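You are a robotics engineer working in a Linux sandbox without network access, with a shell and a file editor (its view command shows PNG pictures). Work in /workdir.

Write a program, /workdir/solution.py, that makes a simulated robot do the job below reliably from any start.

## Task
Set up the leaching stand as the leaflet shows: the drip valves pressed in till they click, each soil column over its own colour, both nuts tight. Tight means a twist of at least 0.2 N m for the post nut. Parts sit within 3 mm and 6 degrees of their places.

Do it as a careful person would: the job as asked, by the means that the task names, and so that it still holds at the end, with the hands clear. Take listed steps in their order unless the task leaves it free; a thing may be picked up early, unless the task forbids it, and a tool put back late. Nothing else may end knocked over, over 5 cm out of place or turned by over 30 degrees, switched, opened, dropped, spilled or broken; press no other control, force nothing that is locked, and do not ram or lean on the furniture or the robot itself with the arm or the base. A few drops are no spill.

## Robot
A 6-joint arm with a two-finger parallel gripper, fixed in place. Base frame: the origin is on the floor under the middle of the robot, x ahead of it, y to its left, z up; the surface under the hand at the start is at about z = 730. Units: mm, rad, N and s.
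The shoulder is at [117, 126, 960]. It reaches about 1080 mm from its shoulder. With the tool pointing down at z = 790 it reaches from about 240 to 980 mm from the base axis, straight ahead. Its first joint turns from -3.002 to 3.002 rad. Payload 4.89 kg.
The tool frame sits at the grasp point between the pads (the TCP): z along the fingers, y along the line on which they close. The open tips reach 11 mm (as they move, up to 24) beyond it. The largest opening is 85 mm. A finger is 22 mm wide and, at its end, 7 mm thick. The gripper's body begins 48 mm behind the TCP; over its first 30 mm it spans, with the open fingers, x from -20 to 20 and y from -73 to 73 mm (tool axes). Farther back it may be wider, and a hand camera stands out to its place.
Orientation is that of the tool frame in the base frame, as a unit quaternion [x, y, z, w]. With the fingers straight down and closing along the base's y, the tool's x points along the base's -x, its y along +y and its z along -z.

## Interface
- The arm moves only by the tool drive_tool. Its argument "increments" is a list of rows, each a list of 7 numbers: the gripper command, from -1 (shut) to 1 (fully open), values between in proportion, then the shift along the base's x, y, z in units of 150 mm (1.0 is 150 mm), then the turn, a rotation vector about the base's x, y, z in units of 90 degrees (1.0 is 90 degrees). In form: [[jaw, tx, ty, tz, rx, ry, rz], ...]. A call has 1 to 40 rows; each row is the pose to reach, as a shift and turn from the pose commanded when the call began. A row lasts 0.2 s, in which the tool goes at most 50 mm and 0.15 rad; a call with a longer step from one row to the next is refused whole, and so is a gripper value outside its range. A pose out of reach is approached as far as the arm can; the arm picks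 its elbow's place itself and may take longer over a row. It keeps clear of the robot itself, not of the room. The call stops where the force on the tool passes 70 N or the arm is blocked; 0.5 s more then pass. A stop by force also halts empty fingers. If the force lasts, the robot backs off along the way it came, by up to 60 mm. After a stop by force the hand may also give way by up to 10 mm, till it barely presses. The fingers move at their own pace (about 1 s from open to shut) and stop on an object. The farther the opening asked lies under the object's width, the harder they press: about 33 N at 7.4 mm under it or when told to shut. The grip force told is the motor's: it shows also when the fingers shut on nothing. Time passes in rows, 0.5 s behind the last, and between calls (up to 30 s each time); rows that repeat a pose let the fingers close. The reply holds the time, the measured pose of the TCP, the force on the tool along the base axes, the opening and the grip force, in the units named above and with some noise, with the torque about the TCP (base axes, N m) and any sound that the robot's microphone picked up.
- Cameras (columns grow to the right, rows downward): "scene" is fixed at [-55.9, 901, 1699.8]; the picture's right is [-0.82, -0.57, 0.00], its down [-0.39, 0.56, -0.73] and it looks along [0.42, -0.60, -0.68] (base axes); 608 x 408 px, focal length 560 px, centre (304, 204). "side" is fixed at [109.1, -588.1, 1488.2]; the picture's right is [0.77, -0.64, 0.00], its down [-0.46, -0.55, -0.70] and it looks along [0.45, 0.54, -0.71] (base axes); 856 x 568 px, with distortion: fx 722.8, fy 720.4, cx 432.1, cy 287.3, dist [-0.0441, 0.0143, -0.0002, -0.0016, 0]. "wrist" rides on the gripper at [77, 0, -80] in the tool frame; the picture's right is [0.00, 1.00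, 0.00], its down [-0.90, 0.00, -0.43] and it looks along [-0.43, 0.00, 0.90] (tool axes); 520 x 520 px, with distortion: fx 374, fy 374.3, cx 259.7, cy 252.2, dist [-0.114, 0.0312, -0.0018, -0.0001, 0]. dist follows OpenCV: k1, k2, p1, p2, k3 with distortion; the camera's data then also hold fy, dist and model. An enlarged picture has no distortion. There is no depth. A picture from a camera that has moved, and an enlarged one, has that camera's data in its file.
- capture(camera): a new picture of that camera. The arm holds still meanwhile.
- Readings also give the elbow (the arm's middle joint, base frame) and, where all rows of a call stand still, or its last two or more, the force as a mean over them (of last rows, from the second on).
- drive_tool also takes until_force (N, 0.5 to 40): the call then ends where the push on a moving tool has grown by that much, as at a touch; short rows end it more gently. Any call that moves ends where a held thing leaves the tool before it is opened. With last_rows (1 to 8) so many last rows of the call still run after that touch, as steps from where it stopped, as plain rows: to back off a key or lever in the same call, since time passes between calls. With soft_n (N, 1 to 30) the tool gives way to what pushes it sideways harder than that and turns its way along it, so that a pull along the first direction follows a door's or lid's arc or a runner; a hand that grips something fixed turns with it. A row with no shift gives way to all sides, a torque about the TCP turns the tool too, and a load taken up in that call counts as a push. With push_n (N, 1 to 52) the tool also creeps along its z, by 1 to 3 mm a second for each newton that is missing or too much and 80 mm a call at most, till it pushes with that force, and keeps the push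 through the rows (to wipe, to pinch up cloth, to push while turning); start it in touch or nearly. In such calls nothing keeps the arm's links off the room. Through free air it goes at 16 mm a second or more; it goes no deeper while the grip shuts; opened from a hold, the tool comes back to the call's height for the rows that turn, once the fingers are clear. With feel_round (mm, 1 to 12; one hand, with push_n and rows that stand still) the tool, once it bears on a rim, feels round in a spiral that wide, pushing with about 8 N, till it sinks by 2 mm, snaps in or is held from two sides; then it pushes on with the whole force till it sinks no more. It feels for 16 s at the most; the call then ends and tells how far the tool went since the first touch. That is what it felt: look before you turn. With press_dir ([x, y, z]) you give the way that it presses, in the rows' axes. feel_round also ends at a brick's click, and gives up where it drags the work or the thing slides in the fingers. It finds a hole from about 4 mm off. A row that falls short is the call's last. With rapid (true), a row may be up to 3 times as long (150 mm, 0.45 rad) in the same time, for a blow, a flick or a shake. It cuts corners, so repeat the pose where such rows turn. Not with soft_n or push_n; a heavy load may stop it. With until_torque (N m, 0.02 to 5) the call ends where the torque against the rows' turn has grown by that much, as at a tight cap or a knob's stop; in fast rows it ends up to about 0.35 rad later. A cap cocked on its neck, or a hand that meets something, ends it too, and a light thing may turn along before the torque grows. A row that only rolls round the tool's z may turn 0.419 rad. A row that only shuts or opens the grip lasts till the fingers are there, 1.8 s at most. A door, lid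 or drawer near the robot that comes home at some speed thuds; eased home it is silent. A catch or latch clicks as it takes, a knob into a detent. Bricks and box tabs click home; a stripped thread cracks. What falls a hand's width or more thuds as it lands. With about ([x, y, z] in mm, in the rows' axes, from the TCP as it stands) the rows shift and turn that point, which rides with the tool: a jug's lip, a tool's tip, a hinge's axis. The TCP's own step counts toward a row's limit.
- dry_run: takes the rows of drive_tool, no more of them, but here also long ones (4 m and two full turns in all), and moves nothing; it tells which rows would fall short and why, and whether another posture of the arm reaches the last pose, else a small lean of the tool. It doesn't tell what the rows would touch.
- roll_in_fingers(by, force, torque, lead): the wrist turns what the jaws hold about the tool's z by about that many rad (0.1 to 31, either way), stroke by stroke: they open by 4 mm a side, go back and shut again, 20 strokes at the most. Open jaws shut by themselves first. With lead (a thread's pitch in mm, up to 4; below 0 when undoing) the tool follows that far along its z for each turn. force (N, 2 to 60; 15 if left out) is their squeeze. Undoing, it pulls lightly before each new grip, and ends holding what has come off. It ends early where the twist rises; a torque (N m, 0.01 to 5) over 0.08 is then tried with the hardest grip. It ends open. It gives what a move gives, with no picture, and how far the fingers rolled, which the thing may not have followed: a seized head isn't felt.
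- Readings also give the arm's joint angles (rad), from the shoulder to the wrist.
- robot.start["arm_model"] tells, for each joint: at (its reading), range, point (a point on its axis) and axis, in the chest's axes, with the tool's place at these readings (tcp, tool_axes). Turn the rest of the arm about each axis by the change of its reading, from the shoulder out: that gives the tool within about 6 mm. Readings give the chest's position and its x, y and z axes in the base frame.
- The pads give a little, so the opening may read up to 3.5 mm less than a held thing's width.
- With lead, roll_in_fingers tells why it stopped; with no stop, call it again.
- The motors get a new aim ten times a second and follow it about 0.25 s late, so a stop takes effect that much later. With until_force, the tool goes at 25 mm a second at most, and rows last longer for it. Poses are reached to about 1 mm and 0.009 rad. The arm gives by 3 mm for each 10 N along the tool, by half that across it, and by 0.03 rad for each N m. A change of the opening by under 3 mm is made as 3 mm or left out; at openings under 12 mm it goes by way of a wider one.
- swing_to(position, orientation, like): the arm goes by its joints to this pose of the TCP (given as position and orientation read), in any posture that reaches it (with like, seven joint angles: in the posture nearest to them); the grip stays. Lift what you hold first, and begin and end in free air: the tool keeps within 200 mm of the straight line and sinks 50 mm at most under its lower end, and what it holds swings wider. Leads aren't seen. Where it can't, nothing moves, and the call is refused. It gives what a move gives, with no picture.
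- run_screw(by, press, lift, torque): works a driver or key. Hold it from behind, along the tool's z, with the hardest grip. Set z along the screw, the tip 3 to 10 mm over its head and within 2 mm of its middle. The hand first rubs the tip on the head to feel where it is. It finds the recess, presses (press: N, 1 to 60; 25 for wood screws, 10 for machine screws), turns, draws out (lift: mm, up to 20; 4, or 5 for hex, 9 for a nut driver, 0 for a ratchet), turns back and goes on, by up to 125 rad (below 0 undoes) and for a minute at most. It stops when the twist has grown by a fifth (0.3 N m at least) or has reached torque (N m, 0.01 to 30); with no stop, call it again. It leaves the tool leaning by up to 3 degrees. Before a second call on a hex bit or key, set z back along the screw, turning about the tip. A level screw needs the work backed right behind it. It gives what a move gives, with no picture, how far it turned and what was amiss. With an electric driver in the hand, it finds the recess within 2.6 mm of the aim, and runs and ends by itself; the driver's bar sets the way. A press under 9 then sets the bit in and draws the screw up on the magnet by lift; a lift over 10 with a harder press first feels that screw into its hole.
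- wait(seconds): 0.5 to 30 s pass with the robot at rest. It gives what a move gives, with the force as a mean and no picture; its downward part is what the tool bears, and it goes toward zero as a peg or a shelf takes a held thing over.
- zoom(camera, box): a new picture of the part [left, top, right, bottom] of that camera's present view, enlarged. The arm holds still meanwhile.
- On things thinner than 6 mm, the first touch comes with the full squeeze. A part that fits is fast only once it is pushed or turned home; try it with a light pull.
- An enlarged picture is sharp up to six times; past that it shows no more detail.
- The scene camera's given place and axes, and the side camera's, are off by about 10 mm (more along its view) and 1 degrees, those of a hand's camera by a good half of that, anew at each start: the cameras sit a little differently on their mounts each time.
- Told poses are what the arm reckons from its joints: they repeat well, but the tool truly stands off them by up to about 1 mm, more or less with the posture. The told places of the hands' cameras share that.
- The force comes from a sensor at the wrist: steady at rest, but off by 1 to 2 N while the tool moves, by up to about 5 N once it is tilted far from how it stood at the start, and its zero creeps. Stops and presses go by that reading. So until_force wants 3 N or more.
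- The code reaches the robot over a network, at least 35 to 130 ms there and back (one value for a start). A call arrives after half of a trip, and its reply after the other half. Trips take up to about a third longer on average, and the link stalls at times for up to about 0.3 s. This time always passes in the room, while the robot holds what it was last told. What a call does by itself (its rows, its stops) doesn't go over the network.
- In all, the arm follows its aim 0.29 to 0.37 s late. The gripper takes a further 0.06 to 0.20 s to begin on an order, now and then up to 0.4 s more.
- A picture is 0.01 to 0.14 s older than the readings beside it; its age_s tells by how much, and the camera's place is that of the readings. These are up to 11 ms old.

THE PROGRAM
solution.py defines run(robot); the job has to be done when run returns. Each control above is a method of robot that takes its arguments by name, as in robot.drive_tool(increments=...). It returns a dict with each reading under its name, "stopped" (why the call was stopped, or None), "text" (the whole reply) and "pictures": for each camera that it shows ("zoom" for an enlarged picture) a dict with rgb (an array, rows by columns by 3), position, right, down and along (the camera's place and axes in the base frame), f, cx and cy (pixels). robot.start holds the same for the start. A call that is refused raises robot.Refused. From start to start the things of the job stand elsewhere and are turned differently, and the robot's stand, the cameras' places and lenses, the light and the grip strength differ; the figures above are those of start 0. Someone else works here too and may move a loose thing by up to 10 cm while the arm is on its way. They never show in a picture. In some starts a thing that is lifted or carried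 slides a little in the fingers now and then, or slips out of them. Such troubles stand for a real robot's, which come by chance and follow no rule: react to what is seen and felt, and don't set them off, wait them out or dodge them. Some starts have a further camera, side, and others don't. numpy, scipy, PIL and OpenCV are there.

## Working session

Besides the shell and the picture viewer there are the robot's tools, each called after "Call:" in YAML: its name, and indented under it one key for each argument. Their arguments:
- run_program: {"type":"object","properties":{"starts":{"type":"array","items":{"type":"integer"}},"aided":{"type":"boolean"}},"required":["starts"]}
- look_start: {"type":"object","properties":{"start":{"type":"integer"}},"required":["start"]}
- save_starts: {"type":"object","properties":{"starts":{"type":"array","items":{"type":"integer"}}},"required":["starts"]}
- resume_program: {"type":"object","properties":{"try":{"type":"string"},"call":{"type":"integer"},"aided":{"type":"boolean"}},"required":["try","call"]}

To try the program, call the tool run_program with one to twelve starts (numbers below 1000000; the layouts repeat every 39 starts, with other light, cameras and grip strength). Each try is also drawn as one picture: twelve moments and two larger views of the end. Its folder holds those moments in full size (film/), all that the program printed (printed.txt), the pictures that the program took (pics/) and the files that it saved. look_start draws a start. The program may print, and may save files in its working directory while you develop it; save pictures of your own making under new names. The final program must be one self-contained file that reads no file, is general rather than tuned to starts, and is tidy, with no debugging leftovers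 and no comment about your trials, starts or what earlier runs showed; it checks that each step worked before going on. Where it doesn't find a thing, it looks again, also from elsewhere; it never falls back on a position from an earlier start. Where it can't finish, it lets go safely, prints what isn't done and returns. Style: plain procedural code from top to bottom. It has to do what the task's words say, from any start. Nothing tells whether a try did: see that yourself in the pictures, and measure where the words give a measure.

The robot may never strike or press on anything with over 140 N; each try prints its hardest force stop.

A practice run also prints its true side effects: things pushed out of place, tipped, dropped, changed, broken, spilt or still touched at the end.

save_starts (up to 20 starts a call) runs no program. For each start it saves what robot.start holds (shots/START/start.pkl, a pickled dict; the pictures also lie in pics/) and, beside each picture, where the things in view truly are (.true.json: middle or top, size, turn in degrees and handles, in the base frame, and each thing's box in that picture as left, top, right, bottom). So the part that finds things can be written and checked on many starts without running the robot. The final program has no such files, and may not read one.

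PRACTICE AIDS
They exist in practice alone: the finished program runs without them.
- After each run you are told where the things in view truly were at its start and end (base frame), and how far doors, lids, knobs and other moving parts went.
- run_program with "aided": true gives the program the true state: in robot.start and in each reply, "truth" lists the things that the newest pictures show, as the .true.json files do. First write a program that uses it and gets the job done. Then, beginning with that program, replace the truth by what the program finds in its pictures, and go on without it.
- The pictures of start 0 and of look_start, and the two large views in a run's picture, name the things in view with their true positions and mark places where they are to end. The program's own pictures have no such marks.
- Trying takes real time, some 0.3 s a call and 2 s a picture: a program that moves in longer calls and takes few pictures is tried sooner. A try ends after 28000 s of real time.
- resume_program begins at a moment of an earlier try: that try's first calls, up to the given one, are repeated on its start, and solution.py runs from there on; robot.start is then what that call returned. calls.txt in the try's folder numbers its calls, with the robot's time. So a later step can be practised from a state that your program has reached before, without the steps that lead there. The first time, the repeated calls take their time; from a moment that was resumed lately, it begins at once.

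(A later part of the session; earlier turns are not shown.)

```bash
cd /workdir; sed -n 891,1410p solution.py
```

```text
# For round parts: the radius and the span along the axis of what the pads take, and how far down the pads may reach.
GRIPS = {"vial": (15, 2, 55, (17, 23, 29, 35, 41)), "valve": (10, 16, 32, (8, 10.5, 13, 16.5, 20, 24)),
         "nut": (13.4, 5, 15, (-3, 0, 3, 6.5, 8)), "column": (12, 8, 83, (20, 35, 48, 54, 60, 66)),
         "cup": (18, 10, 40, (5, 11, 17, 23))}
# The leaflet's steps in their order, each with its places along the stand.
STEPS = {"vial": STATIONS, "valve bar": (0.0,), "valve": STATIONS, "guide bar": (0.0,), "nut": POSTS,
         "column": STATIONS, "cup": STATIONS}
# The height of each part's origin on the stand, and the heights over that at which it enters and at which it is let go.
SEATS = {"vial": (9, 13, 0), "valve bar": (VALVE_SHOULDER, 83, 0), "valve": (68, 16, 5),
         "guide bar": (GUIDE_SHOULDER, 20, 0), "nut": (145, 10, 5.5), "column": (102, 43, 0), "cup": (175, 10, 0)}
# The heights at which the posts become as thick as the holes of each bar.
GATES = {"valve bar": GUIDE_SHOULDER, "guide bar": POST_TOP}
STEEPEST = 64 * DEG
HANDY_REACH = 660


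def seat_of(stand, kind, x, raised=0.0):
    return dict(thing_at(kind, to_world(stand, (x, 0, SEATS[kind][0] + raised)), stand["R"]), station=x, cost=0.0)


def grip_width(kind):
    return 2 * GRIPS[kind][0] if kind in GRIPS else np.ptp(SHAPES[kind]["boxes"][0, 1])


def turns_of(thing):
    """The axes in which a part looks as it does now."""
    return np.array([thing["R"] @ spin(angle * DEG * Z) for angle in range(0, 360, 10 if is_round(thing) else 180)])


def bar_holds(kind):
    """Holds across a bar; the tool leans along it to reach one that lies far out."""
    width, ways = grip_width(kind), []
    for lean, x, low in product(np.radians([0, -13, 13, -24, 24]), (0, -15, 15, -30, 30, -55, 55), (-2.5, 0, 2, 4)):
        R = spin(lean * Y) @ DOWN
        p = (x, 0, low + 11 * abs(np.sin(lean))) - tip_reach(width) * R[:, 2]
        ways.append((p, R, width, abs(x) / 20 + max(low, 0) / 3 + 45 * lean ** 2))
    return ways


def flank_holds(kind):
    """Holds on the body of a round part, with the tool at each slant to its axis."""
    radius, bottom, top, lows = GRIPS[kind]
    tip = tip_reach(2 * radius)
    pad = np.array([(x, 0, z) for x in (-11, 11) for z in (tip - 38, tip)])
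    line = np.outer(np.arange(bottom + 0.25, top, 0.5), Z)
    palm = lattice([(-20, 20), (0, 0), (-60, -41)], 4)
    ways = []
    for slant, low in product(np.arange(-165, 181, 15) * DEG, lows):
        R = spin(slant * Y) @ DOWN
        corners = pad @ R.T
        forward = 1 if R[0, 2] > 0 else -1
        centred = 11 * abs(np.cos(slant)) + 13 * abs(np.sin(slant))
        for beyond in sorted({min(centred, limit) for limit in (5, radius - 5, radius - 2.8, centred)}):
            along = low - corners[:, 2].min() if abs(slant) < 110 * DEG else top + bottom - low - corners[:, 2].max()
            p = np.array([forward * (beyond - (forward * corners[:, 0]).max()), 0, along])
            touch = (line - p) @ R
            contact = 0.5 * np.sum((np.abs(touch[:, 0]) < 11) & (touch[:, 2] < tip) & (touch[:, 2] > tip - 38))
            share = contact / min(top - bottom, 26)
            if share > 0.45 and distance_to(thing_at(kind, 0 * Z), p + palm @ R.T).min() > 0:
                ways.append((p, R, 2 * radius, 3 * max(1 - share, 0) + 0.25 * max(9 - beyond, 0) + 0.002 * (top - low)))
    return ways


def end_holds(kind):
    """Holds for a part that lies hemmed in: on both its ends, or on the stem or the head of a valve."""
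    tall = height_of(kind)
    grips = [(X, tall, tall / 2, x) for x in (0, -5, 5, -8, 8) if kind != "column"]
    grips += [(Y, width, along, 0) for width, along in ((8, -4), (8, 3), (17, 44.5), (17, 47)) if kind == "valve"]
    return [(along * Z - R @ (x, 0, tip_reach(width) - beyond), R, width, 3 + (x / 5) ** 2 - min(beyond, 12) / 5)
            for axis, width, along, x in grips for R in (spin(90 * DEG * axis), spin(-90 * DEG * axis))
            for beyond in (GRIPS[kind][0] - 2.5, 4.5)[:1 if kind == "cup" else 2]]


@lru_cache(None)
def holds(kind):
    """Ways to hold a part: the tool's places and axes in the part's axes, the widths, and how insecure each is."""
    ways = flank_holds(kind) + end_holds(kind) if kind in GRIPS else bar_holds(kind)
    return [np.array(column) for column in zip(*ways)]


def staleness(part, p, R):
    """A cost of tool poses for being like those in which the hand already failed at this part."""
    unlike = [length(p - place) / 15 + length((R - axes).reshape(-1, 9)) for place, axes in part.get("failed", ())]
    return sum(3 * np.maximum(1 - distance, 0) for distance in unlike)


def grasps(part, maps):
    """Free grasps of a part, roughly from the best on: each with its cost, hold, tool pose, width and opening."""
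    places, axes, widths, insecurity = holds(part["kind"])
    turns = turns_of(dict(part, R=axes_along(part["R"][:, 2])) if is_round(part) else part)
    hold, turn, play = np.reshape(np.meshgrid(range(len(places)), range(len(turns)), (18, 11, 7)), (3, -1))
    p, R = part["p"] + (turns[turn] @ places[hold, :, None])[..., 0], turns[turn] @ axes[hold]
    widths, askew = widths[hold], np.abs(R[:, 2, 1])
    prior = strain(p, R, 120) + staleness(part, p, R) + insecurity[hold] + 40 / play ** 2 + 12 * askew ** 2
    prior[(tool_tilt(R) > STEEPEST) | (askew * 2 * widths > play)] = np.inf
    order = np.argsort(prior)[:np.isfinite(prior).sum()]
    for first in range(0, len(order), 120):
        batch, found = order[first:first + 120], []
        for width, gap in set(zip(widths[batch], play[batch])):
            some = batch[(widths[batch] == width) & (play[batch] == gap)]
            costs = prior[some] + crowding(p[some], R[some], hand_points(width + gap, width), maps)
            found += [{"cost": cost, "bound": prior[batch[0]], "hold": hold[k], "p": p[k], "R": R[k], "width": width,
                       "opening": width + gap} for k, cost in zip(some, costs) if cost < np.inf]
        yield from sorted(found, key=lambda grasp: grasp["cost"])


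def best_release(place, axes, width, goals, maps):
    """The best tool pose that brings a part to one of the goals, given the hold on it.
    The camera had best look down on the part."""
    turns = np.array([turns_of(goal) for goal in goals])
    owner = np.repeat(range(len(goals)), turns.shape[1])
    p = np.array([goal["p"] for goal in goals])[owner] + np.vstack(turns @ place)
    R = np.vstack(turns @ axes)
    prior = np.array([goal["cost"] for goal in goals])[owner] + strain(p, R, 110)
    prior += 2 * (1 - R[:, 2] @ unit(CAMERA_PLACE)) ** 2
    batch = np.flatnonzero(np.isfinite(prior) & (tool_tilt(R) < STEEPEST + 3 * DEG) & (np.abs(R[:, 2, 1]) < 0.1))
    best = {"cost": np.inf}
    for play in (14, 7) if len(batch) else ():
        costs = prior[batch] + 15 / play ** 2 + crowding(p[batch], R[batch], hand_points(width + play, width), maps)
        if costs.min() < best["cost"]:
            k = batch[costs.argmin()]
            best = {"cost": costs.min(), "p": p[k], "R": R[k], "opening": width + play, "goal": goals[owner[k]]}
    return best


def plan_move(part, goals, maps):
    """The best grasp of a part together with its release at one of the goals, and their cost."""
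    places, axes, widths, _ = holds(part["kind"])
    best, releases = {"cost": np.inf}, {}
    for grasp in grasps(part, maps) if goals else ():
        if grasp["bound"] + 0.15 > best["cost"]:
            break
        hold = grasp["hold"]
        if grasp["cost"] + 0.15 < best["cost"]:
            if hold not in releases:
                releases[hold] = best_release(places[hold], axes[hold], widths[hold], goals, maps)
            if grasp["cost"] + releases[hold]["cost"] < best["cost"]:
                best = {"cost": grasp["cost"] + releases[hold]["cost"], "grasp": grasp, "release": releases[hold]}
    return best


def open_ground(maps, places, reach):
    """For places on level ground: how far, up to the reach, nothing stands higher round them."""
    radii = np.arange(8.0, reach, 8)
    clear = [(height_over(maps, ROOMY, places[:, None] + circle(0, 0, r, MAT + 1, 12)[0]) > 0).all(1) for r in radii]
    return 8.0 * np.cumprod(clear, axis=0).sum(0)


def resting_places(kind, seats, mats, maps):
    """Poses on free patches of the mats, or of the table between them, each with the cost of going on to the seats."""
    corners = np.vstack([to_world(mat, lattice(mat["shape"]["boxes"][0], 400)) for mat in mats])
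    spots = lattice([*zip(corners.min(0)[:2] + 60, corners.max(0)[:2] - 45), (0, 0)], 15)
    floors = -height_over(maps, 0, spots[:, None] + lattice([(-40, 40), (-40, 40), (0, 0)], 8))
    spots[:, 2] = floors.max(1)
    spots = spots[(np.ptp(floors, axis=1) < 1) & (spots[:, 2] < TABLE + MAT + 1)]
    costs = (120 - open_ground(maps, spots, 120)) / 40 + np.abs(length(spots[:, :2]) - HANDY_REACH) / 150
    goals = []
    for _ in range(min(4, len(spots))):
        spot, cost = spots[costs.argmin()], costs.min()
        costs[length(spots - spot) < 110] += 9
        if kind in ("vial", "cup", "nut"):
            goals.append(dict(thing_at(kind, spot), cost=cost))
        for turn in np.arange(0, 360, 45) * DEG if kind in GRIPS else ():
            axis = spin(turn * Z) @ unit(spot * (1, 1, 0))
            place = spot + GRIPS[kind][0] * Z - axis * height_of(kind) / 2
            goals.append(dict(thing_at(kind, place, axes_along(axis)), cost=cost + 2))
    return [dict(goal, cost=goal["cost"] + min(plan_move(goal, seats, maps)["cost"], 20)) for goal in goals]


def plan_push(part, things):
    """A level stroke of one finger, edge first, that pushes a hemmed-in part toward open ground and off no edge."""
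    best, maps, near = {"cost": np.inf}, relief(things), neighbours(things, part, 90)
    body = to_world(part, skin(part["kind"])) - middle(part)
    start = np.r_[middle(part)[:2], lowest(part)]
    rises = [rise for rise in (3, 8, 12, 17) if rise < np.ptp(body[:, 2]) * 0.6]
    lane, finger, facing, rise = np.reshape(np.meshgrid(np.arange(-12, 12.1, 1.5), (-1, 1), (-1, 1), rises), (4, -1))
    for way in circle(0, 0, 1, 0, np.pi / 24)[0]:
        level = 2 * np.cumprod(height_over(maps, 0, start + np.outer(np.arange(2, 62, 2), way)) < 4).sum()
        far = np.clip(level - 14, 8, 24)
        gaps = [standoff(dict(part, p=part["p"] + gone * way + 4 * Z), near) for gone in np.linspace(0, far + 4, 6)]
        scrape = min(gaps[0], 0) - min(gaps[1:])
        if scrape > 0.5:
            continue
        aside = np.cross(Z, way)
        rear = np.where(np.abs(body @ aside - lane[:, None]) < 10, body @ way, 0).min(1)
        R = np.array([np.column_stack([sign * way, -sign * aside, -Z]) for sign in facing])
        prior = (60 - level) / 8 - open_ground(maps, start[None] + far * way, 48)[0] / 8 + (lane / 9) ** 2 + rise / 5
        prior += max(abs(length((start + far * way)[:2]) - HANDY_REACH) - 220, 0) / 8
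        for opening in (14, 41, 70):
            p = start + np.column_stack([rear - 15, lane + finger * (opening / 2 + 4), rise + tip_reach(opening)]) \
                @ [way, aside, Z]
            costs, worst = prior + strain(p, R, 120) + staleness(part, p, R), np.zeros(len(p))
            for gone in np.linspace(0, far + 4, 5):
                free = np.flatnonzero(costs + worst < best["cost"])
                crowded = crowding(p[free] + gone * way, R[free], hand_points(opening, opening), maps)
                worst[free] = np.maximum(worst[free], crowded)
            k = (costs + worst).argmin()
            if costs[k] + worst[k] < best["cost"]:
                best = {"cost": costs[k] + worst[k], "p": p[k], "R": R[k], "opening": opening, "shift": far * way}
    return best
# ---------------------------------------------------------------- moving
# The rig is a dict with the robot, its last readings and all that is known of the table.

CRUISE_FLOOR = TABLE + 95
GIVE = 0.12  # mm that the tool is moved aside for each N that pushes it sideways


def note(rig, reply):
    rig.update(p=np.array(reply["position"], float), R=Rotation.from_quat(reply["orientation"]).as_matrix(),
               width=reply["width"], force=np.array(reply.get("mean force", reply["contact_force"]), float))
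    return reply


def seated(rig):
    return [seat_of(rig["stand"], kind, x) for kind, x in rig["filled"]]


def around(rig, but=None):
    """All things on the table, but one."""
    things = [rig["stand"], *rig["fixtures"], *seated(rig), *rig["loose"]]
    return [thing for thing in things if thing is not but and thing is not None]


def skyline(rig):
    """The maps that the hand cruises over; they allow for parts in all the seats that are being filled."""
    due = [seat_of(rig["stand"], kind, x, SEATS[kind][2]) for kind, x in rig["due"]]
    return relief(around(rig) + due, CRUISE_FLOOR)


def carried(rig):
    return dict(rig["held"], p=to_world(rig, rig["held"]["p"]), R=rig["R"] @ rig["held"]["R"])


def loaded_hand(rig):
    if not rig["held"]:
        return hand_points(85, 10)
    width = rig["held"]["width"]
    load = to_world(rig["held"], skin(rig["held"]["kind"]))
    return np.vstack([hand_points(width, width), np.insert(load, 3, 0, 1)])


def follow(rig, p, R, **options):
    """Drives the tool through the poses, one for each row, till a call is stopped."""
    for first in range(0, len(p), 22):
        shifts = (p[first:first + 22] - rig["p"]) / 150
        turns = spin_of(R[first:first + 22] @ rig["R"].T) / (90 * DEG)
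        rows = np.insert(np.hstack([shifts, turns]), 0, rig["opening"] / 42.5 - 1, 1)
        reply = note(rig, rig["robot"].drive_tool(increments=rows.tolist(), **options))
        if reply["stopped"] or length(rig["p"] - p[:first + 22][-1]) > 7:
            break
    return reply


def move(rig, p, R=None, step=40, rest=0, **options):
    """Drives the tool straight to a pose, so many mm a row, and rests there for so many rows."""
    turn = spin_of(R @ rig["R"].T) if R is not None else np.zeros(3)
    count = int(max(length(p - rig["p"]) / step, length(turn) / 0.12)) + 1
    shares = np.minimum(np.arange(1, count + rest + 1) / count, 1)
    return follow(rig, rig["p"] + np.outer(shares, p - rig["p"]),
                  np.array([spin(share * turn) @ rig["R"] for share in shares]), **options)


def settle(rig, p, R):
    """Brings the tool to a pose in free air as exactly as the arm can; tells whether the way was free."""
    for _ in range(4):
        if move(rig, p, R, step=5, rest=1, until_force=10)["stopped"]:
            return False
        if length((rig["p"] - p)[:2]) < 0.5 and length(spin_of(R @ rig["R"].T)) < 0.005:
            break
    return length(rig["p"] - p) < 3


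def set_grip(rig, opening):
    rig["opening"] = opening
    move(rig, rig["p"], rest=3)


def route(start, end, hand, maps):
    """The lowest way by the joints, from above one tool pose to above another, that keeps the hand over all things."""
    p, R = np.array([start[0], end[0]]), np.array([start[1], end[1]])
    for level in (WIDE, ROOMY):
        least = np.maximum(14 - air_under(p, R, hand, maps, level), 0)
        for extra in sorted(product((0, 15, 35, 60, 90, 130, 180), repeat=2), key=sum):
            joints, margin, _ = posture(p + np.outer(least + extra, Z), R)
            if margin.min() > -0.02 and air_under(*tool_poses(np.linspace(*joints, 40)), hand, maps, level).min() > 8:
                places, axes = tool_poses(np.linspace(*joints, 600))
                turned = length(spin_of(axes[1:] @ axes[:-1].transpose(0, 2, 1)))
                rows = np.r_[0, np.cumsum(np.maximum(length(np.diff(places, axis=0)) / 38, turned / 0.115))]
                picked = np.searchsorted(rows, np.linspace(0, rows[-1], int(rows[-1]) + 2))
                return places[picked], axes[picked]
    return None


def travel(rig, p, R):
    """Takes the tool up and across to a place straight above the given pose, or at it where that is high enough."""
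    hand, maps = loaded_hand(rig), skyline(rig)
    start, hub = (rig["p"], rig["R"]), (np.array([500, (rig["p"][1] + p[1]) / 2, 1080]), DOWN)
    legs = [route(start, (p, R), hand, maps)]
    if not all(legs):
        legs = [route(start, hub, hand, maps), route(hub, (p, R), hand, maps)]
    if not all(legs):
        return False
    for places, axes in legs:
        if length(places[0] - rig["p"]) > 3 and move(rig, places[0], axes[0], step=30)["stopped"]:
            return False
        if length(places[0] - rig["p"]) > 9 or follow(rig, places[1:], axes[1:])["stopped"]:
            return False
    return length(places[-1] - rig["p"]) < 9


def lower(rig, p, force):
    """Lowers the tool to a place or till it is held up, giving way sideways; tells how far short it stays."""
    unloaded = rig["force"]
    move(rig, p, step=1.5, rest=1, until_force=force)
    for _ in range(6):
        height = rig["p"][2]
        if height < p[2] + 2.5:
            break
        move(rig, rig["p"], rest=2)
        give = GIVE * (rig["force"] - unloaded)[:2]
        move(rig, np.r_[rig["p"][:2] + give, p[2]], step=1.5, rest=1, until_force=force)
        if rig["p"][2] > height - 0.4:
            break
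    return rig["p"][2] - p[2]


# ---------------------------------------------------------------- looking

SIGHT = unit(np.array([-0.19, 0, 0.98]))
VIEW_AXES = np.array([spin(lean * DEG * way) @ spin(yaw * DEG * Z) @ DOWN for yaw in range(0, 360, 45)
                      for lean in (0, 14, 28, 42) for way in circle(0, 0, 1, 0, 1)[0][:12 if lean else 1]])


def look(rig, target, half):
    """A view, from where the hand is, of what lies within so many mm of the target."""
    lens = rig["robot"].start["pictures"]["wrist"]
    side = len(lens["rgb"])
    local = (to_local(rig, target) - CAMERA_PLACE) @ CAMERA_AXES
    scale = lens["f"] / max(local[2], 40)
    size = int(np.clip(half * scale, 45, side // 2))
    centre = np.clip(local[:2] * scale + (lens["cx"], lens["cy"]), size, side - size).astype(int)
    reply = rig["robot"].zoom(camera="wrist", box=np.r_[centre - size, centre + size].tolist())
    shape = make_shape(boxes=finger_boxes(rig["width"])[:6])
    fingers = {"kind": "fingers", "shape": shape, "p": rig["p"], "R": rig["R"]}
    return dict(make_view(reply["pictures"]["zoom"], rig["error"]), veils=[fingers], white=rig["white"])


def go_and_look(rig, target, distance, half, slant, yaw=None, earlier=(), thing=None):
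    """A view of the target from about the given distance, slant and yaw of the hand: from another side than the
    earlier views, and from where the thing is least hidden. A loaded hand keeps well over the table."""
    stretch = np.repeat([1, 1.2, 1.5], len(VIEW_AXES))
    R = np.tile(VIEW_AXES, (3, 1, 1))
    sights = R @ SIGHT
    eyes = target - distance * stretch[:, None] * sights
    p = eyes - R @ CAMERA_PLACE
    costs = strain(p, R, 0) + 5 * stretch + ((np.arccos(-sights[:, 2]) / DEG - slant) / 15) ** 2
    if rig["held"]:
        costs += length((p - target)[:, :2]) / 25
    if yaw is None:
        costs += 0.4 * length(posture(p, R)[0] - posture(rig["p"], rig["R"])[0])
    else:
        costs += 4 * length(R[..., 0] + spin(yaw * DEG * Z) @ X)
    for view in earlier:
        costs += 8 * np.maximum(1 - length(sights - unit(target - view["eye"])) / 0.85, 0)
    order = np.argsort(costs)[:min(300, np.isfinite(costs).sum())]
    order = order[air_under(p[order], R[order], loaded_hand(rig), skyline(rig), WIDE) > 8][:60]
    if thing:
        others = neighbours(around(rig), thing, 120)
        costs[order] -= [8 * len(outline(thing, eyes[k], others)[0]) / len(outline(thing, eyes[k])[0]) for k in order]
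    for k in sorted(order, key=costs.item)[:4]:
        if travel(rig, p[k], R[k]):
            move(rig, p[k], R[k], rest=1)
            break
    view = look(rig, target, half)
    view["veils"] += [carried(rig)] if rig["held"] else []
    return view


def close_views(rig, thing, half):
    views = []
    for _ in range(2):
        views.append(go_and_look(rig, middle(thing), 2 * half + 70, half, 35, earlier=views, thing=thing))
    return views


def wide_views(rig, centre, xs, ys, slant):
    """Views of a grid of places round the centre."""
    places = [(x, y, 0) for k, y in enumerate(ys) for x in xs[::-1 if k % 2 else 1]]
    return [go_and_look(rig, np.r_[centre[:2], TABLE + 20] + place, 390, 175, slant, 0) for place in places]


def find_stand(rig):
    """Searches the table, from its middle outward, for the stand."""
    views = []
    for xs, ys in (((640,), (-20, 140)), ((500, 780), (-40, 160)), ((500, 760), (-260, 380))):
        views += wide_views(rig, np.zeros(3), xs, ys, 11)
        guesses = guess_flat("stand", [explain(view, []) for view in views], TABLE, 4)
        stand = max((judge(guess, views, []) for guess in guesses), key=lambda thing: tint_shares(thing, views)[None])
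        if stand["merit"] > 0.1 and tint_shares(stand, views)[None] > 0.3:
            return stand
    raise RuntimeError("the stand wasn't found")


def measure_stand(rig):
    """Finds the stand, and by views of it from all round the error of the camera's mount and the tones of white."""
    rig["stand"], views = find_stand(rig), []
    for yaw, slant, distance in ((0, 10, 200), (-45, 25, 220), (-90, 40, 330), (-135, 10, 290),
                                 (0, 50, 380), (90, 40, 330), (135, 15, 380), (135, 10, 200)):
        views.append(go_and_look(rig, rig["stand"]["p"] + DECK * Z, distance, 170, slant, yaw))
        rig["stand"], rig["error"] = calibrate(rig["stand"], rig["error"], views)
    if rig["stand"]["support"] < 0.3:
        raise RuntimeError("the stand couldn't be measured")
    deck = to_world(rig["stand"], [(x, 28, DECK) for x in STATIONS])
    rig["white"] = np.median(np.vstack([sample(view["tones"], project(view, deck)[0]) for view in views]), axis=0)


def relocate_stand(rig):
    """Measures the stand anew, searching for it if it has gone, and gives the views of it."""
    for lost in (False, True):
        rig["stand"] = find_stand(rig) if lost else rig["stand"]
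        views = [go_and_look(rig, rig["stand"]["p"] + DECK * Z, 330, 175, slant, yaw)
                 for yaw, slant in ((90, 30), (0, 35), (0, 5), (-90, 30))]
        stand = fit(rig["stand"], views, seated(rig), (7, 4, 2.5, 1.5, 1.2), ON_TABLE)
        if stand["support"] > 0.28:
            rig["stand"] = stand
            break
    return views


def find_fixtures(rig, views):
    """Finds the leaflet and the two mats; one that the views don't show stays as it was known."""
    fresh = [explain(view, [rig["stand"]]) for view in views]
    for kind, rest in (("leaflet", TABLE + 1), ("holder mat", TABLE), ("rail mat", TABLE)):
        former = [fixture for fixture in rig["fixtures"] if fixture["kind"] == kind]
        rig["fixtures"] = [fixture for fixture in rig["fixtures"] if fixture["kind"] != kind]
        guesses = [guess for guess in guess_flat(kind, fresh, rest, 8)
                   if all(length(guess["p"] - mat["p"]) > 200 for mat in mats_of(rig) if "mat" in kind)]
        rig["fixtures"] += accept(former + guesses, views, around(rig), {kind: 1}, 0.2) or former


def follow_mats(rig, views):
    """Keeps up with mats that have slid, and with the parts that ride on them."""
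    for mat in mats_of(rig):
        slid = fit(mat, views, around(rig, mat), (14, 9, 5, 3, 1.5), ON_TABLE)
        if slid["support"] > max(0.35, support(mat, views, around(rig, mat)) + 0.12) and coverage(mat, views) > 0.3:
            for part in rig["loose"]:
                if (np.abs(to_local(mat, middle(part))) < mat["shape"]["boxes"][0, :, 1])[:2].all():
                    part.update(p=to_world(slid, to_local(mat, part["p"])), R=slid["R"] @ mat["R"].T @ part["R"])
            mat.update(slid)


def mats_of(rig):
    return [fixture for fixture in rig["fixtures"] if "mat" in fixture["kind"]]


def missing(rig):
    counts = {kind: count - sum(thing["kind"] == kind for thing in around(rig)) for kind, count in KIT.items()}
    return {kind: count for kind, count in counts.items() if count > 0}


def forget(rig, part):
    rig["loose"] = [other for other in rig["loose"] if other is not part]


def confirm(rig, part, views):
    """Fits a loose part anew, also upside down or rolled aside, and gives it.
    Where the views don't bear it out, it is forgotten."""
    forget(rig, part)
    side = axes_along(part["R"][:, 2])[:, 1]
    rolled = [moved(part, shift * side, turn * Z, middle(part)) for shift in (-12, -5, 5, 12) for turn in (-0.15, 0.15)]
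    guesses = [part, turned_over(part), *rolled] if is_round(part) else [part]
    best = max((judge(guess, views, around(rig)) for guess in guesses), key=lambda thing: thing["merit"])
    best = reconsider(best, views, around(rig))
    if best["merit"] < 0.24:
        return None
    rig["loose"].append(best)
    return best


def take_stock(rig, views, least):
    """Checks the loose parts that the views show well, and searches the views for those that are missing.
    A part that isn't borne out, nor found elsewhere, is kept in mind till a close look decides."""
    follow_mats(rig, views)
    shown = [part for part in rig["loose"] if is_round(part) and len(showing(views, part, 50)) > 1]
    doubted = [part for part in shown if not confirm(rig, part, views)]
    rig["loose"] += find_parts(views, around(rig), missing(rig), least)
    for part in doubted:
        if part["kind"] in missing(rig) and part["support"] > 0.35 and standoff(part, rig["loose"], 0) > 0:
            rig["loose"].append(part)


def survey(rig):
    """Looks over the whole table: first from above, on later calls from other places and farther afield."""
    xs, ys, slant = (((-160, -40, 80, 200), range(435, -436, -145), 11),
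                     ((-230, -90, 50, 190, 300), range(-560, 561, 160), 25))[rig["surveys"] % 2]
    rig["surveys"] += 1
    views = wide_views(rig, rig["stand"]["p"], xs, ys, slant)
    find_fixtures(rig, views)
    take_stock(rig, views, 0.2)


def search_near(rig, place):
    take_stock(rig, wide_views(rig, place, (-65, 65), (-70, 70), 11), 0.3)


def look_at_seat(rig, kind, x):
    """The part of the kind that is in or near a seat, as it sits or leans; None if there is none."""
    seat, raised = seat_of(rig["stand"], kind, x), seat_of(rig["stand"], kind, x, 7)
    views = close_views(rig, seat, 90 if is_round(seat) else 160)
    guesses = [seat, raised, turned_over(seat)][:3 if kind in ("vial", "nut") else 2]
    play = (3, 3, 5, 0.1, 0.1, 0.01) if is_round(seat) else (3, 3, 5, 0.002, 0.02, 0.02)
    fits = [fit(guess, views, around(rig), (5, 2.5, 1.5), play, seat["R"]) for guess in guesses]
    leaning = [fit(moved(raised, 0, lean * way, seat["p"] + SEATS[kind][1] * Z), views, around(rig))
               for lean in (0.22, 0.48) for way in circle(0, 0, 1, 0, 1)[0] if is_round(seat)]
    fits += [part for part in leaning if part["support"] > max(0.36, fits[0]["support"] + 0.1)]
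    part = max(fits, key=lambda part: part["support"] + 0.04 * (part is fits[0]))
    return part if part["support"] > 0.28 else None
```

```bash
cd /workdir; sed -n 1411,1857p solution.py
```

```text
# ---------------------------------------------------------------- handling parts

def empty_places(rig, kind):
    return [x for x in STEPS[kind] if (kind, x) not in rig["filled"]]


def seats_for(rig, part):
    """The poses in which the part may be let go on the stand."""
    kind = part["kind"]
    return [seat_of(rig["stand"], kind, x, SEATS[kind][2]) for x in empty_places(rig, kind)
            if kind != "column" or COLOURS[STATIONS.index(x)] == part.get("colour")]


def holding(rig):
    return rig["held"] is not None and abs(rig["width"] - rig["held"]["width"] + 1) < 3.5


def withdraw(rig):
    """Lifts the empty hand straight up, clear of all things, and opens it."""
    rig["held"] = None
    air = air_under(rig["p"][None], rig["R"][None], loaded_hand(rig), skyline(rig), ROOMY)[0]
    move(rig, rig["p"] + max(10 - air, 1) * Z, step=15)
    rig["opening"] = 85


def let_go(rig, opening):
    """Eases the grip first, so that a part under strain isn't flung."""
    set_grip(rig, min(rig["width"] + 3.5, opening))
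    set_grip(rig, opening)
    withdraw(rig)


def between_pads(rig, part):
    """The part in the tool's axes, as the shutting pads centre and square it."""
    axes = rig["R"].T @ part["R"]
    if abs(axes[1, 2]) > 0.9:
        along, across = np.sign(axes[1, 2]) * Y, X
    else:
        along, across = unit(axes[:, 2] * (1, 0, 1)), Y if axes[1, 1] > 0 else -Y
    centre = to_local(rig, middle(part)) * (1, 0, 1)
    return dict(part, p=centre - along * height_of(part["kind"]) / 2,
                R=np.column_stack([np.cross(across, along), across, along]))


def still_there(rig, part):
    """Whether a look from where the hand is bears out the part's pose, as far as the part isn't hidden."""
    view, others = look(rig, middle(part), 60 if is_round(part) else 150), neighbours(around(rig), part, 70)
    if in_sight(part, view, others) < 0.4:
        return True
    seen = fit(part, [view], others, (3, 1.5), (3, 3, 0.05, 0.002, 0.002, 0.1))
    across = np.cross(middle(seen) - middle(part), unit(middle(part) - view["eye"]))
    return seen["support"] > 0.22 and length(across) < 2.5


def lift(rig, height):
    """Lifts the held part, unless it sticks; tells whether it came free."""
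    start = rig["p"]
    move(rig, start + height * Z, step=5, until_force=10)
    free = rig["p"][2] > start[2] + height - 4 or not holding(rig)
    if not free:
        lower(rig, start, 20)
    return free


def pick(rig, part, grasp):
    """Takes up a part and tells whether the hand holds it; if not, looks what has become of it."""
    p, R = grasp["p"], grasp["R"]
    rig["opening"] = grasp["opening"]
    if travel(rig, p, R):
        top = to_world(part, skin(part["kind"]))[:, 2].max()
        above = np.r_[p[:2], min(max(top + 38, p[2] + 15), rig["p"][2])]
        if settle(rig, above, R) and still_there(rig, part) and lower(rig, p, 6) < 3:
            rig["held"] = dict(between_pads(rig, part), width=grasp["width"], taken_at=(part["p"], part["R"]),
                               down=-R[2], failed=[])
            set_grip(rig, 0)
            if holding(rig) and lift(rig, 25):
                forget(rig, part)
                return True
    part["failed"] = [*part.get("failed", ()), (p, R)]
    let_go(rig, grasp["opening"])
    search_near(rig, part["p"])
    return False


def credit(seen, expected):
    """How far a fit of the held part is to be believed: one that has it jump needs more support."""
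    shift, turn = length(middle(seen) - middle(expected)), length(seen["R"][:, 2] - expected["R"][:, 2])
    likely = 1 if shift < 3.5 and turn < 0.08 else 0.8 if is_round(seen) else 0.92
    return (seen["support"] - 0.004 * shift - 0.6 * turn) * likely


def fit_load(rig, view):
    """The held part as one picture shows it. That tells the distance of a small part poorly, which is therefore taken
    to have slid downward, if at all, at some time between the grasp and now."""
    part, things = carried(rig), around(rig)
    downs = np.array([rig["R"] @ part["down"], -Z])
    fits = [fit(moved(part, slide * unit(downs.sum(0)), turn * rig["R"][:, 1], rig["p"]), [view], things,
                (4, 2.5, 1.5, 1), (3, 2, 4, 0.003, 0.001 + abs(turn), 0.003), rig["R"])
            for slide, turn in product((0, -4, 4, 8, 13, 19), (0, -0.04, 0.04, -0.14, 0.14))]
    seen = max(fits, key=lambda thing: credit(thing, part))
    if seen["support"] < 0.25 or in_sight(part, view, things) < 0.5 * in_sight(part, view, []):
        return part
    sight = unit(rig["p"] - view["eye"])
    across, shift = np.cross(rig["R"][:, 1], sight), to_world(seen, to_local(part, rig["p"])) - rig["p"]
    depths = (shift @ across - np.clip(shift @ across, -0.8, 0.8)) * np.clip(downs @ sight / (downs @ across), -3, 3)
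    depth = np.clip(shift @ sight, depths.min(), depths.max())
    return dict(seen, p=seen["p"] + is_round(part) * (depth - shift @ sight) * sight)


def look_at_load(rig):
    """Measures how the held part sits in the fingers. Gives the view, trued up sideways by that part."""
    part = carried(rig)
    view = look(rig, (middle(part) + part["p"]) / 2, 65 if is_round(part) else 150)
    part = fit_load(rig, view)
    view["eye"] = view["eye"] - to_local(rig, middle(part))[1] * rig["R"][:, 1]
    rig["held"] = between_pads(rig, part)
    return dict(view, veils=view["veils"] + [carried(rig)])


def suited(rig, release, shift=0):
    """The release, with the tool pose that it takes as the held part now sits."""
    goal = dict(release["goal"], p=release["goal"]["p"] + shift)
    R = spin(np.cross(release["R"] @ rig["held"]["R"][:, 2], goal["R"][:, 2])) @ release["R"]
    return dict(release, goal=goal, p=goal["p"] - R @ rig["held"]["p"], R=R)


def bring(rig, goals):
    """Carries the held part to above the best of the goals, and gives the release."""
    maps = relief(around(rig))
    for _ in range(3):
        release = best_release(to_local(rig["held"], 0 * Z), rig["held"]["R"].T, rig["held"]["width"], goals, maps)
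        if release["cost"] == np.inf or not travel(rig, release["p"], release["R"]) or not holding(rig):
            return None
        move(rig, rig["p"], rest=1)
        look_at_load(rig)
        if length(suited(rig, release)["p"] - release["p"]) < 4:
            break
    return suited(rig, release)


def put_down(rig):
    """Sets the held part down on free ground, or else where it was taken from."""
    former = dict(thing_at(rig["held"]["kind"], *rig["held"]["taken_at"]), cost=30)
    goals = resting_places(former["kind"], seats_for(rig, rig["held"]), mats_of(rig), relief(around(rig)))
    release = bring(rig, goals + [former])
    if release:
        settle(rig, release["p"] + 15 * Z, release["R"])
    elif holding(rig):
        travel(rig, rig["p"] + middle(former) - middle(carried(rig)), rig["R"])
    if holding(rig):
        lower(rig, np.r_[rig["p"][:2], release["p"][2] - 8 if release else TABLE], 4)
        rig["loose"].append(carried(rig))
        let_go(rig, rig["held"]["width"] + 12)
    else:
        withdraw(rig)
        search_near(rig, rig["p"])


def seat_shift(rig, view):
    """How far one view shows the stand, with all on it, to be off its reckoned place; None if it isn't there."""
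    things, axes = [rig["stand"], *seated(rig)], axes_along(carried(rig)["p"] - view["eye"])[:, :2]
    scans = [entry for thing in things for entry in scan(thing, [view], neighbours(things, thing, 300), 3)]
    shift = axes @ solve_step(scans, [edges["direction"] @ axes for _, edges in scans], 3, np.ones(2), np.zeros(2))
    agreed = sum(match(edges, edges["direction"] @ shift, 0.4)[1] @ edges["weight"] for _, edges in scans)
    shown = sum(edges["weight"].sum() for _, edges in scans)
    return np.zeros(3) if shown < 60 else shift if agreed > 0.36 * shown else None


def feel_down(rig, p, beyond):
    """Lowers the held part to a place, feeling for the hole where it meets a rim; tells whether it got there.
    A valve goes stiffly for the last 6 mm, and stands by itself from there on."""
    stiff = 6 if rig["held"]["kind"] == "valve" else 0
    short = lower(rig, p - beyond * Z, 5) - beyond
    if short > max(stiff + 1, 2.5) and holding(rig):
        move(rig, rig["p"], rest=2, push_n=8, feel_round=4, press_dir=[0, 0, -1])
    if short > 2.5:
        short = lower(rig, np.r_[rig["p"][:2], p[2] - beyond], 12 if stiff else 6) - beyond
    return holding(rig) and -4.3 < short < max(stiff, 2.5)


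def jiggle(rig, size):
    """Swings the held bar to and fro round its lower hole, and levels it."""
    bar = carried(rig)
    pivot = min(to_world(bar, np.outer(POSTS, X)), key=lambda hole: hole[2])
    poses = [moved(rig, size * np.sin(5 * phase) * bar["R"][:, 0], size * np.sin(phase) / 55 * Z, pivot)
             for phase in np.linspace(0, 2 * np.pi, 22)]
    follow(rig, np.array([pose["p"] for pose in poses]), np.array([pose["R"] for pose in poses]))
    look_at_load(rig)
    level = moved(rig, 0, np.cross(carried(rig)["R"][:, 2], Z), middle(carried(rig)))
    move(rig, level["p"], level["R"], rest=1)


def thread_bar(rig):
    """Eases a bar onto the thick parts of both posts, step by step. An end that catches tips the bar in the fingers."""
    gate, depth, size = TABLE + GATES[rig["held"]["kind"]], 3.5, 1.3
    while depth < 11 and size < 3.3 and holding(rig):
        short = lower(rig, rig["p"] + (gate - depth - carried(rig)["p"][2]) * Z, 5)
        look_at_load(rig)
        if short < 2 and tilt_of(carried(rig)["R"]) < 0.9 * DEG:
            depth += 3.5
        else:
            move(rig, rig["p"] - np.clip(short - 1, 0, 1) * Z)
            jiggle(rig, size)
            size += 0.2
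    return depth > 11


def insert(rig, release):
    """Aims the held part at its seat by a picture of both and lowers it; tells whether it is felt and seen in."""
    kind = rig["held"]["kind"]
    hover = (SEATS[kind][1] - SEATS[kind][2] + 7) * Z
    if not settle(rig, release["p"] + hover, release["R"]):
        return False
    view = look_at_load(rig)
    shift = seat_shift(rig, view) if kind in GRIPS else 0
    if shift is None:
        return False
    release = suited(rig, release, shift)
    if not settle(rig, release["p"] + hover, release["R"]):
        return False
    if kind in GRIPS:
        down = feel_down(rig, release["p"], 3)
    else:
        down = thread_bar(rig) and feel_down(rig, np.r_[rig["p"][:2], suited(rig, release)["p"][2]], 5.5)
    if not down:
        return False
    look_at_load(rig)
    off = carried(rig)["p"] - release["goal"]["p"]
    return length(off[:2]) < 6 and abs(off[2]) < 8 and tilt_of(carried(rig)["R"]) < 14 * DEG


def push(rig, part, stroke):
    """Pushes a part gently with one finger, and looks where it has got to."""
    rig["opening"] = stroke["opening"]
    p, R = stroke["p"], stroke["R"]
    if travel(rig, p, R) and settle(rig, p + 40 * Z, R) and lower(rig, p, 5) < 4:
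        move(rig, rig["p"] + stroke["shift"] + 4 * unit(stroke["shift"]), step=1.5, until_force=3.5)
        move(rig, rig["p"] - 3 * unit(stroke["shift"]))
    withdraw(rig)
    part["failed"] = [*part.get("failed", ()), (p, R)]
    search_near(rig, part["p"])


def shift_aside(rig, part):
    """Moves a part to free ground, where it lies handier; tells whether there was a way to try it."""
    maps = relief(around(rig, part))
    plan = plan_move(part, resting_places(part["kind"], seats_for(rig, part), mats_of(rig), maps), maps)
    if plan["cost"] < np.inf and pick(rig, part, plan["grasp"]):
        put_down(rig)
    return plan["cost"] < np.inf


def make_room(rig, part):
    """For a part that can't go straight to its seat: moves it, pushes it out, or moves away what hinders either."""
    if shift_aside(rig, part):
        return
    fixed = [rig["stand"], *rig["fixtures"], *seated(rig)]
    ideal = next(grasps(part, relief(fixed)), None) or plan_push(part, fixed)
    stroke = plan_push(part, around(rig, part))
    if ideal["cost"] < np.inf and ("shift" not in ideal or stroke["cost"] > ideal["cost"] + 2.5):
        needed = np.vstack([to_world(ideal, hand_points(ideal["opening"], 10)[:, :3]),
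                            to_world(part, skin(part["kind"])) + ideal.get("shift", 0)])
        near = neighbours(rig["loose"], part, 110)
        for other in sorted(near, key=lambda other: distance_to(other, needed).min())[:3]:
            other = confirm(rig, other, close_views(rig, other, 80)) if is_round(other) else None
            if other and shift_aside(rig, other):
                return
    if stroke["cost"] < np.inf:
        push(rig, part, stroke)


def hand_over(rig, kind, x, height):
    """Takes the hand to above a seat; gives the best upright tool pose at the given height over it."""
    release = best_release(height * Z, DOWN, grip_width(kind), [seat_of(rig["stand"], kind, x)], relief(around(rig)))
    arrived = release["cost"] < np.inf and travel(rig, release["p"], release["R"])
    return release["p"] if arrived and settle(rig, release["p"] + 22 * Z, release["R"]) else None


def press_valve(rig, x):
    """Presses a valve down with the shut fingertips till it clicks; tells whether it is home."""
    rig["opening"] = 0
    p = hand_over(rig, "valve", x, height_of("valve") + tip_reach(0))
    if p is None:
        return False
    unloaded = rig["force"]
    clicked = "heard" in move(rig, p - 2 * Z, step=2, until_force=6)["text"]
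    for _ in range(35):
        load = rig["force"] - unloaded
        if load[2] > (12 if clicked else 54) or not -2.5 < rig["p"][2] - p[2] < 13:
            break
        clicked |= "heard" in move(rig, rig["p"] + np.r_[GIVE * load[:2], -1.1], rest=2)["text"]
    return abs(rig["p"][2] - p[2]) < (2.5 if clicked else 1.5)


def tighten_nut(rig, x, restart):
    """Runs a nut down its post till the twist is reached, and tells whether it was. One that bound on its way is
    first backed off."""
    rig["opening"] = grip_width("nut") + 14
    p = hand_over(rig, "nut", x, tip_reach(grip_width("nut")) + 4)
    if p is None or lower(rig, p + 4.5 * Z, 6) > 3:
        return False
    if restart:
        note(rig, rig["robot"].roll_in_fingers(by=-9, force=30))
    for _ in range(5):
        reply = note(rig, rig["robot"].roll_in_fingers(by=31, force=15, torque=0.35, lead=1))
        if reply["stopped"] or rig["p"][2] < p[2] - 3:
            break
    return "torque" in (reply["stopped"] or "")


def finish_seat(rig, kind, x):
    """Presses or tightens a part that was left on its seat, and looks whether it sits there. If so, it is booked as
    fitted; if not, it counts as loose again."""
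    fast = False
    for _ in range(3):
        fast = press_valve(rig, x) if kind == "valve" else tighten_nut(rig, x, fast) if kind == "nut" else True
        withdraw(rig)
        part = look_at_seat(rig, kind, x)
        if not part or length((part["p"] - seat_of(rig["stand"], kind, x)["p"])[:2]) > 2.5:
            relocate_stand(rig)
            part = look_at_seat(rig, kind, x)
        seat = seat_of(rig["stand"], kind, x)
        if not part:
            search_near(rig, seat["p"])
            return
        off = middle(part) - middle(seat)
        if length(off[:2]) > 3 or tilt_of(part["R"]) > 6 * DEG or off[2] > 2 and kind not in ("valve", "nut"):
            rig["loose"].append(part)
            return
        if fast and off[2] < 2:
            rig["filled"].append((kind, x))
            return
    raise RuntimeError(f"a {kind} won't go home")


# ---------------------------------------------------------------- the job

def plan_for(rig, part):
    return plan_move(part, seats_for(rig, part), relief(around(rig, part)))


def deliver(rig):
    """Puts the held part into one of the empty places. Failing that it is set down, or searched for if it fell;
    either way the seats near by are checked for a part that has fallen into them."""
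    kind = rig["held"]["kind"]
    for attempt in range(4):
        release = bring(rig, seats_for(rig, rig["held"])) if holding(rig) else None
        if not release:
            break
        if insert(rig, release) or holding(rig) and not lift(rig, SEATS[kind][1]):
            let_go(rig, release["opening"])
            finish_seat(rig, kind, release["goal"]["station"])
            return
        if holding(rig) and attempt % 2 == 0:
            relocate_stand(rig)
    place, fell = rig["p"], not holding(rig)
    near = [seat for seat in seats_for(rig, rig["held"]) if length((seat["p"] - place)[:2]) < 70]
    if fell:
        withdraw(rig)
    else:
        put_down(rig)
    for seat in near:
        if look_at_seat(rig, kind, seat["station"]):
            finish_seat(rig, kind, seat["station"])
    if fell or missing(rig):
        search_near(rig, place)


def recover(rig, kind):
    """For a kind of which no loose part is known: finishes one that is found in a seat, or searches the table."""
    taken = [x for x in empty_places(rig, kind) if look_at_seat(rig, kind, x)]
    if taken:
        finish_seat(rig, kind, taken[0])
    elif rig["surveys"] < 8:
        survey(rig)
    else:
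        raise RuntimeError(f"a {kind} wasn't found")


def fit_one(rig, kind, wary):
    """One attempt to bring a part of the kind to one of the empty places. If wary, poor sightings aren't relied on."""
    parts = [part for part in rig["loose"] if part["kind"] == kind]
    if all(wary and part["support"] < 0.4 for part in parts):
        rig["loose"] = [part for part in rig["loose"] if part["kind"] != kind]
        recover(rig, kind)
        return
    guess = min(parts, key=lambda part: plan_for(rig, part)["cost"])
    part = confirm(rig, guess, close_views(rig, guess, 80 if is_round(guess) else 160))
    if not part:
        search_near(rig, guess["p"])
        return
    plan = plan_for(rig, part)
    if plan["cost"] == np.inf:
        make_room(rig, part)
    elif pick(rig, part, plan["grasp"]):
        deliver(rig)


def review(rig, kind):
    """Looks the stand over at the end of a step, and sees to any part that has been knocked off its seat meanwhile."""
    views = relocate_stand(rig)
    for x in STEPS[kind]:
        rig["filled"].remove((kind, x))
        if support(seat_of(rig["stand"], kind, x), views, around(rig)) > 0.22:
            rig["filled"].append((kind, x))
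        else:
            finish_seat(rig, kind, x)


def do_step(rig, kind):
    """Fits all parts of a kind, and returns only once they are seen in their places."""
    rig["due"] = [(kind, x) for x in STEPS[kind]]
    for attempt in range(10 + 5 * len(STEPS[kind])):
        fit_one(rig, kind, attempt > len(STEPS[kind]) + 1 and attempt % 4 == 0)
        if not empty_places(rig, kind):
            review(rig, kind)
        if not empty_places(rig, kind):
            return
    raise RuntimeError(f"a {kind} couldn't be fitted")


def assemble(rig):
    """Finds all things, then goes through the leaflet's steps."""
    measure_stand(rig)
    survey(rig)
    if len(rig["fixtures"]) < 3:
        survey(rig)
    if len(rig["fixtures"]) < 3:
        raise RuntimeError("the leaflet or a mat wasn't found")
    for kind in STEPS:
        do_step(rig, kind)


def run(robot):
    rig = {"robot": robot, "opening": 85, "error": np.zeros(6), "white": np.array([5.1, 0, 0]), "stand": None,
           "fixtures": [], "loose": [], "due": [], "filled": [], "held": None, "surveys": 0}
    note(rig, robot.start)
    try:
        assemble(rig)
        print("The stand is set up.")
    except (RuntimeError, robot.Refused) as trouble:
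        undone = [kind for kind in STEPS for _ in empty_places(rig, kind)]
        print(f"Stopped: {trouble}. Not fitted: {', '.join(undone)}.")
        if holding(rig):
            put_down(rig)
    withdraw(rig)
    travel(rig, np.array([400.0, 0.0, 1080.0]), DOWN)
```

```bash
cd /workdir; python - <<'E'
import glob
for f in sorted(glob.glob('src/*.py')):
    s=open(f).read().strip('\n')+'\n'
    if not f.endswith('i_job.py'): s+='\n\n'
    open(f,'w').write(s)
E
cat src/*.py > solution.py; python -m py_compile solution.py && echo OK; grep -n -B3 "^# ------" solution.py | cut -c1-90; ls runs | sed 's/.*start//' | sort -n | uniq | tr '\n' ' '; cp solution.py dev/solution_040.py; ps aux --sort=-%cpu | head -4
```

```text
OK
11-from numpy.lib.stride_tricks import sliding_window_view
12-from scipy.spatial.transform import Rotation
13-
14:# ---------------------------------------------------------------- geometry
--
62-    return (np.asarray(points, float) - thing["p"]) @ thing["R"]
63-
64-
65:# ---------------------------------------------------------------- shapes
--
212-    return to_world(thing, skin(thing["kind"]))[:, 2].min()
213-
214-
215:# ---------------------------------------------------------------- outlines and their 
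--
419-    return stand, error
420-
421-
422:# ---------------------------------------------------------------- search for things i
--
750-    return found
751-
752-
753:# ---------------------------------------------------------------- the arm, the hand a
--
887-    return costs + 0.8 * (height_over(maps, ROOMY, sight).min(1) < 0)
888-
889-
890:# ---------------------------------------------------------------- plans for grasping,
--
1091-    return best
1092-
1093-
1094:# ---------------------------------------------------------------- moving
--
1217-    return rig["p"][2] - p[2]
1218-
1219-
1220:# ---------------------------------------------------------------- looking
--
1410-    return part if part["support"] > 0.28 else None
1411-
1412-
1413:# ---------------------------------------------------------------- handling parts
--
1745-    raise RuntimeError(f"a {kind} won't go home")
1746-
1747-
1748:# ---------------------------------------------------------------- the job
0 1 2 3 4 5 6 7 8 9 10 11 12 13 14 15 16 17 18 19 20 21 22 23 24 25 26 27 28 29 30 31 32 33 34 35 39 40 41 42 43 44 45 46 47 48 49 50 51 52 53 54 55 56 57 58 59 60 61 62 63 64 65 66 67 68 69 70 72 73 74 80 81 82 84 85 86 88 89 90 91 93 95 96 99 102 107 USER       PID %CPU %MEM    VSZ   RSS TTY      STAT START   TIME COMMAND
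root         1  0.7  0.3  65428 13180 ?        S<Ll Jan03   3:02 /process_api --firecracker-init --addr 0.0.0.0:2024 --max-ws-buffer-size 32768 --block-local-connections --log-vsock-port 5002 --control-vsock-port 5001 --listen-vsock-port 2024 --tcp-readiness-only --auth-required
root      6607  0.0  0.0      0     0 ?        I    02:26   0:00 [kworker/1:2-mm_percpu_wq]
```

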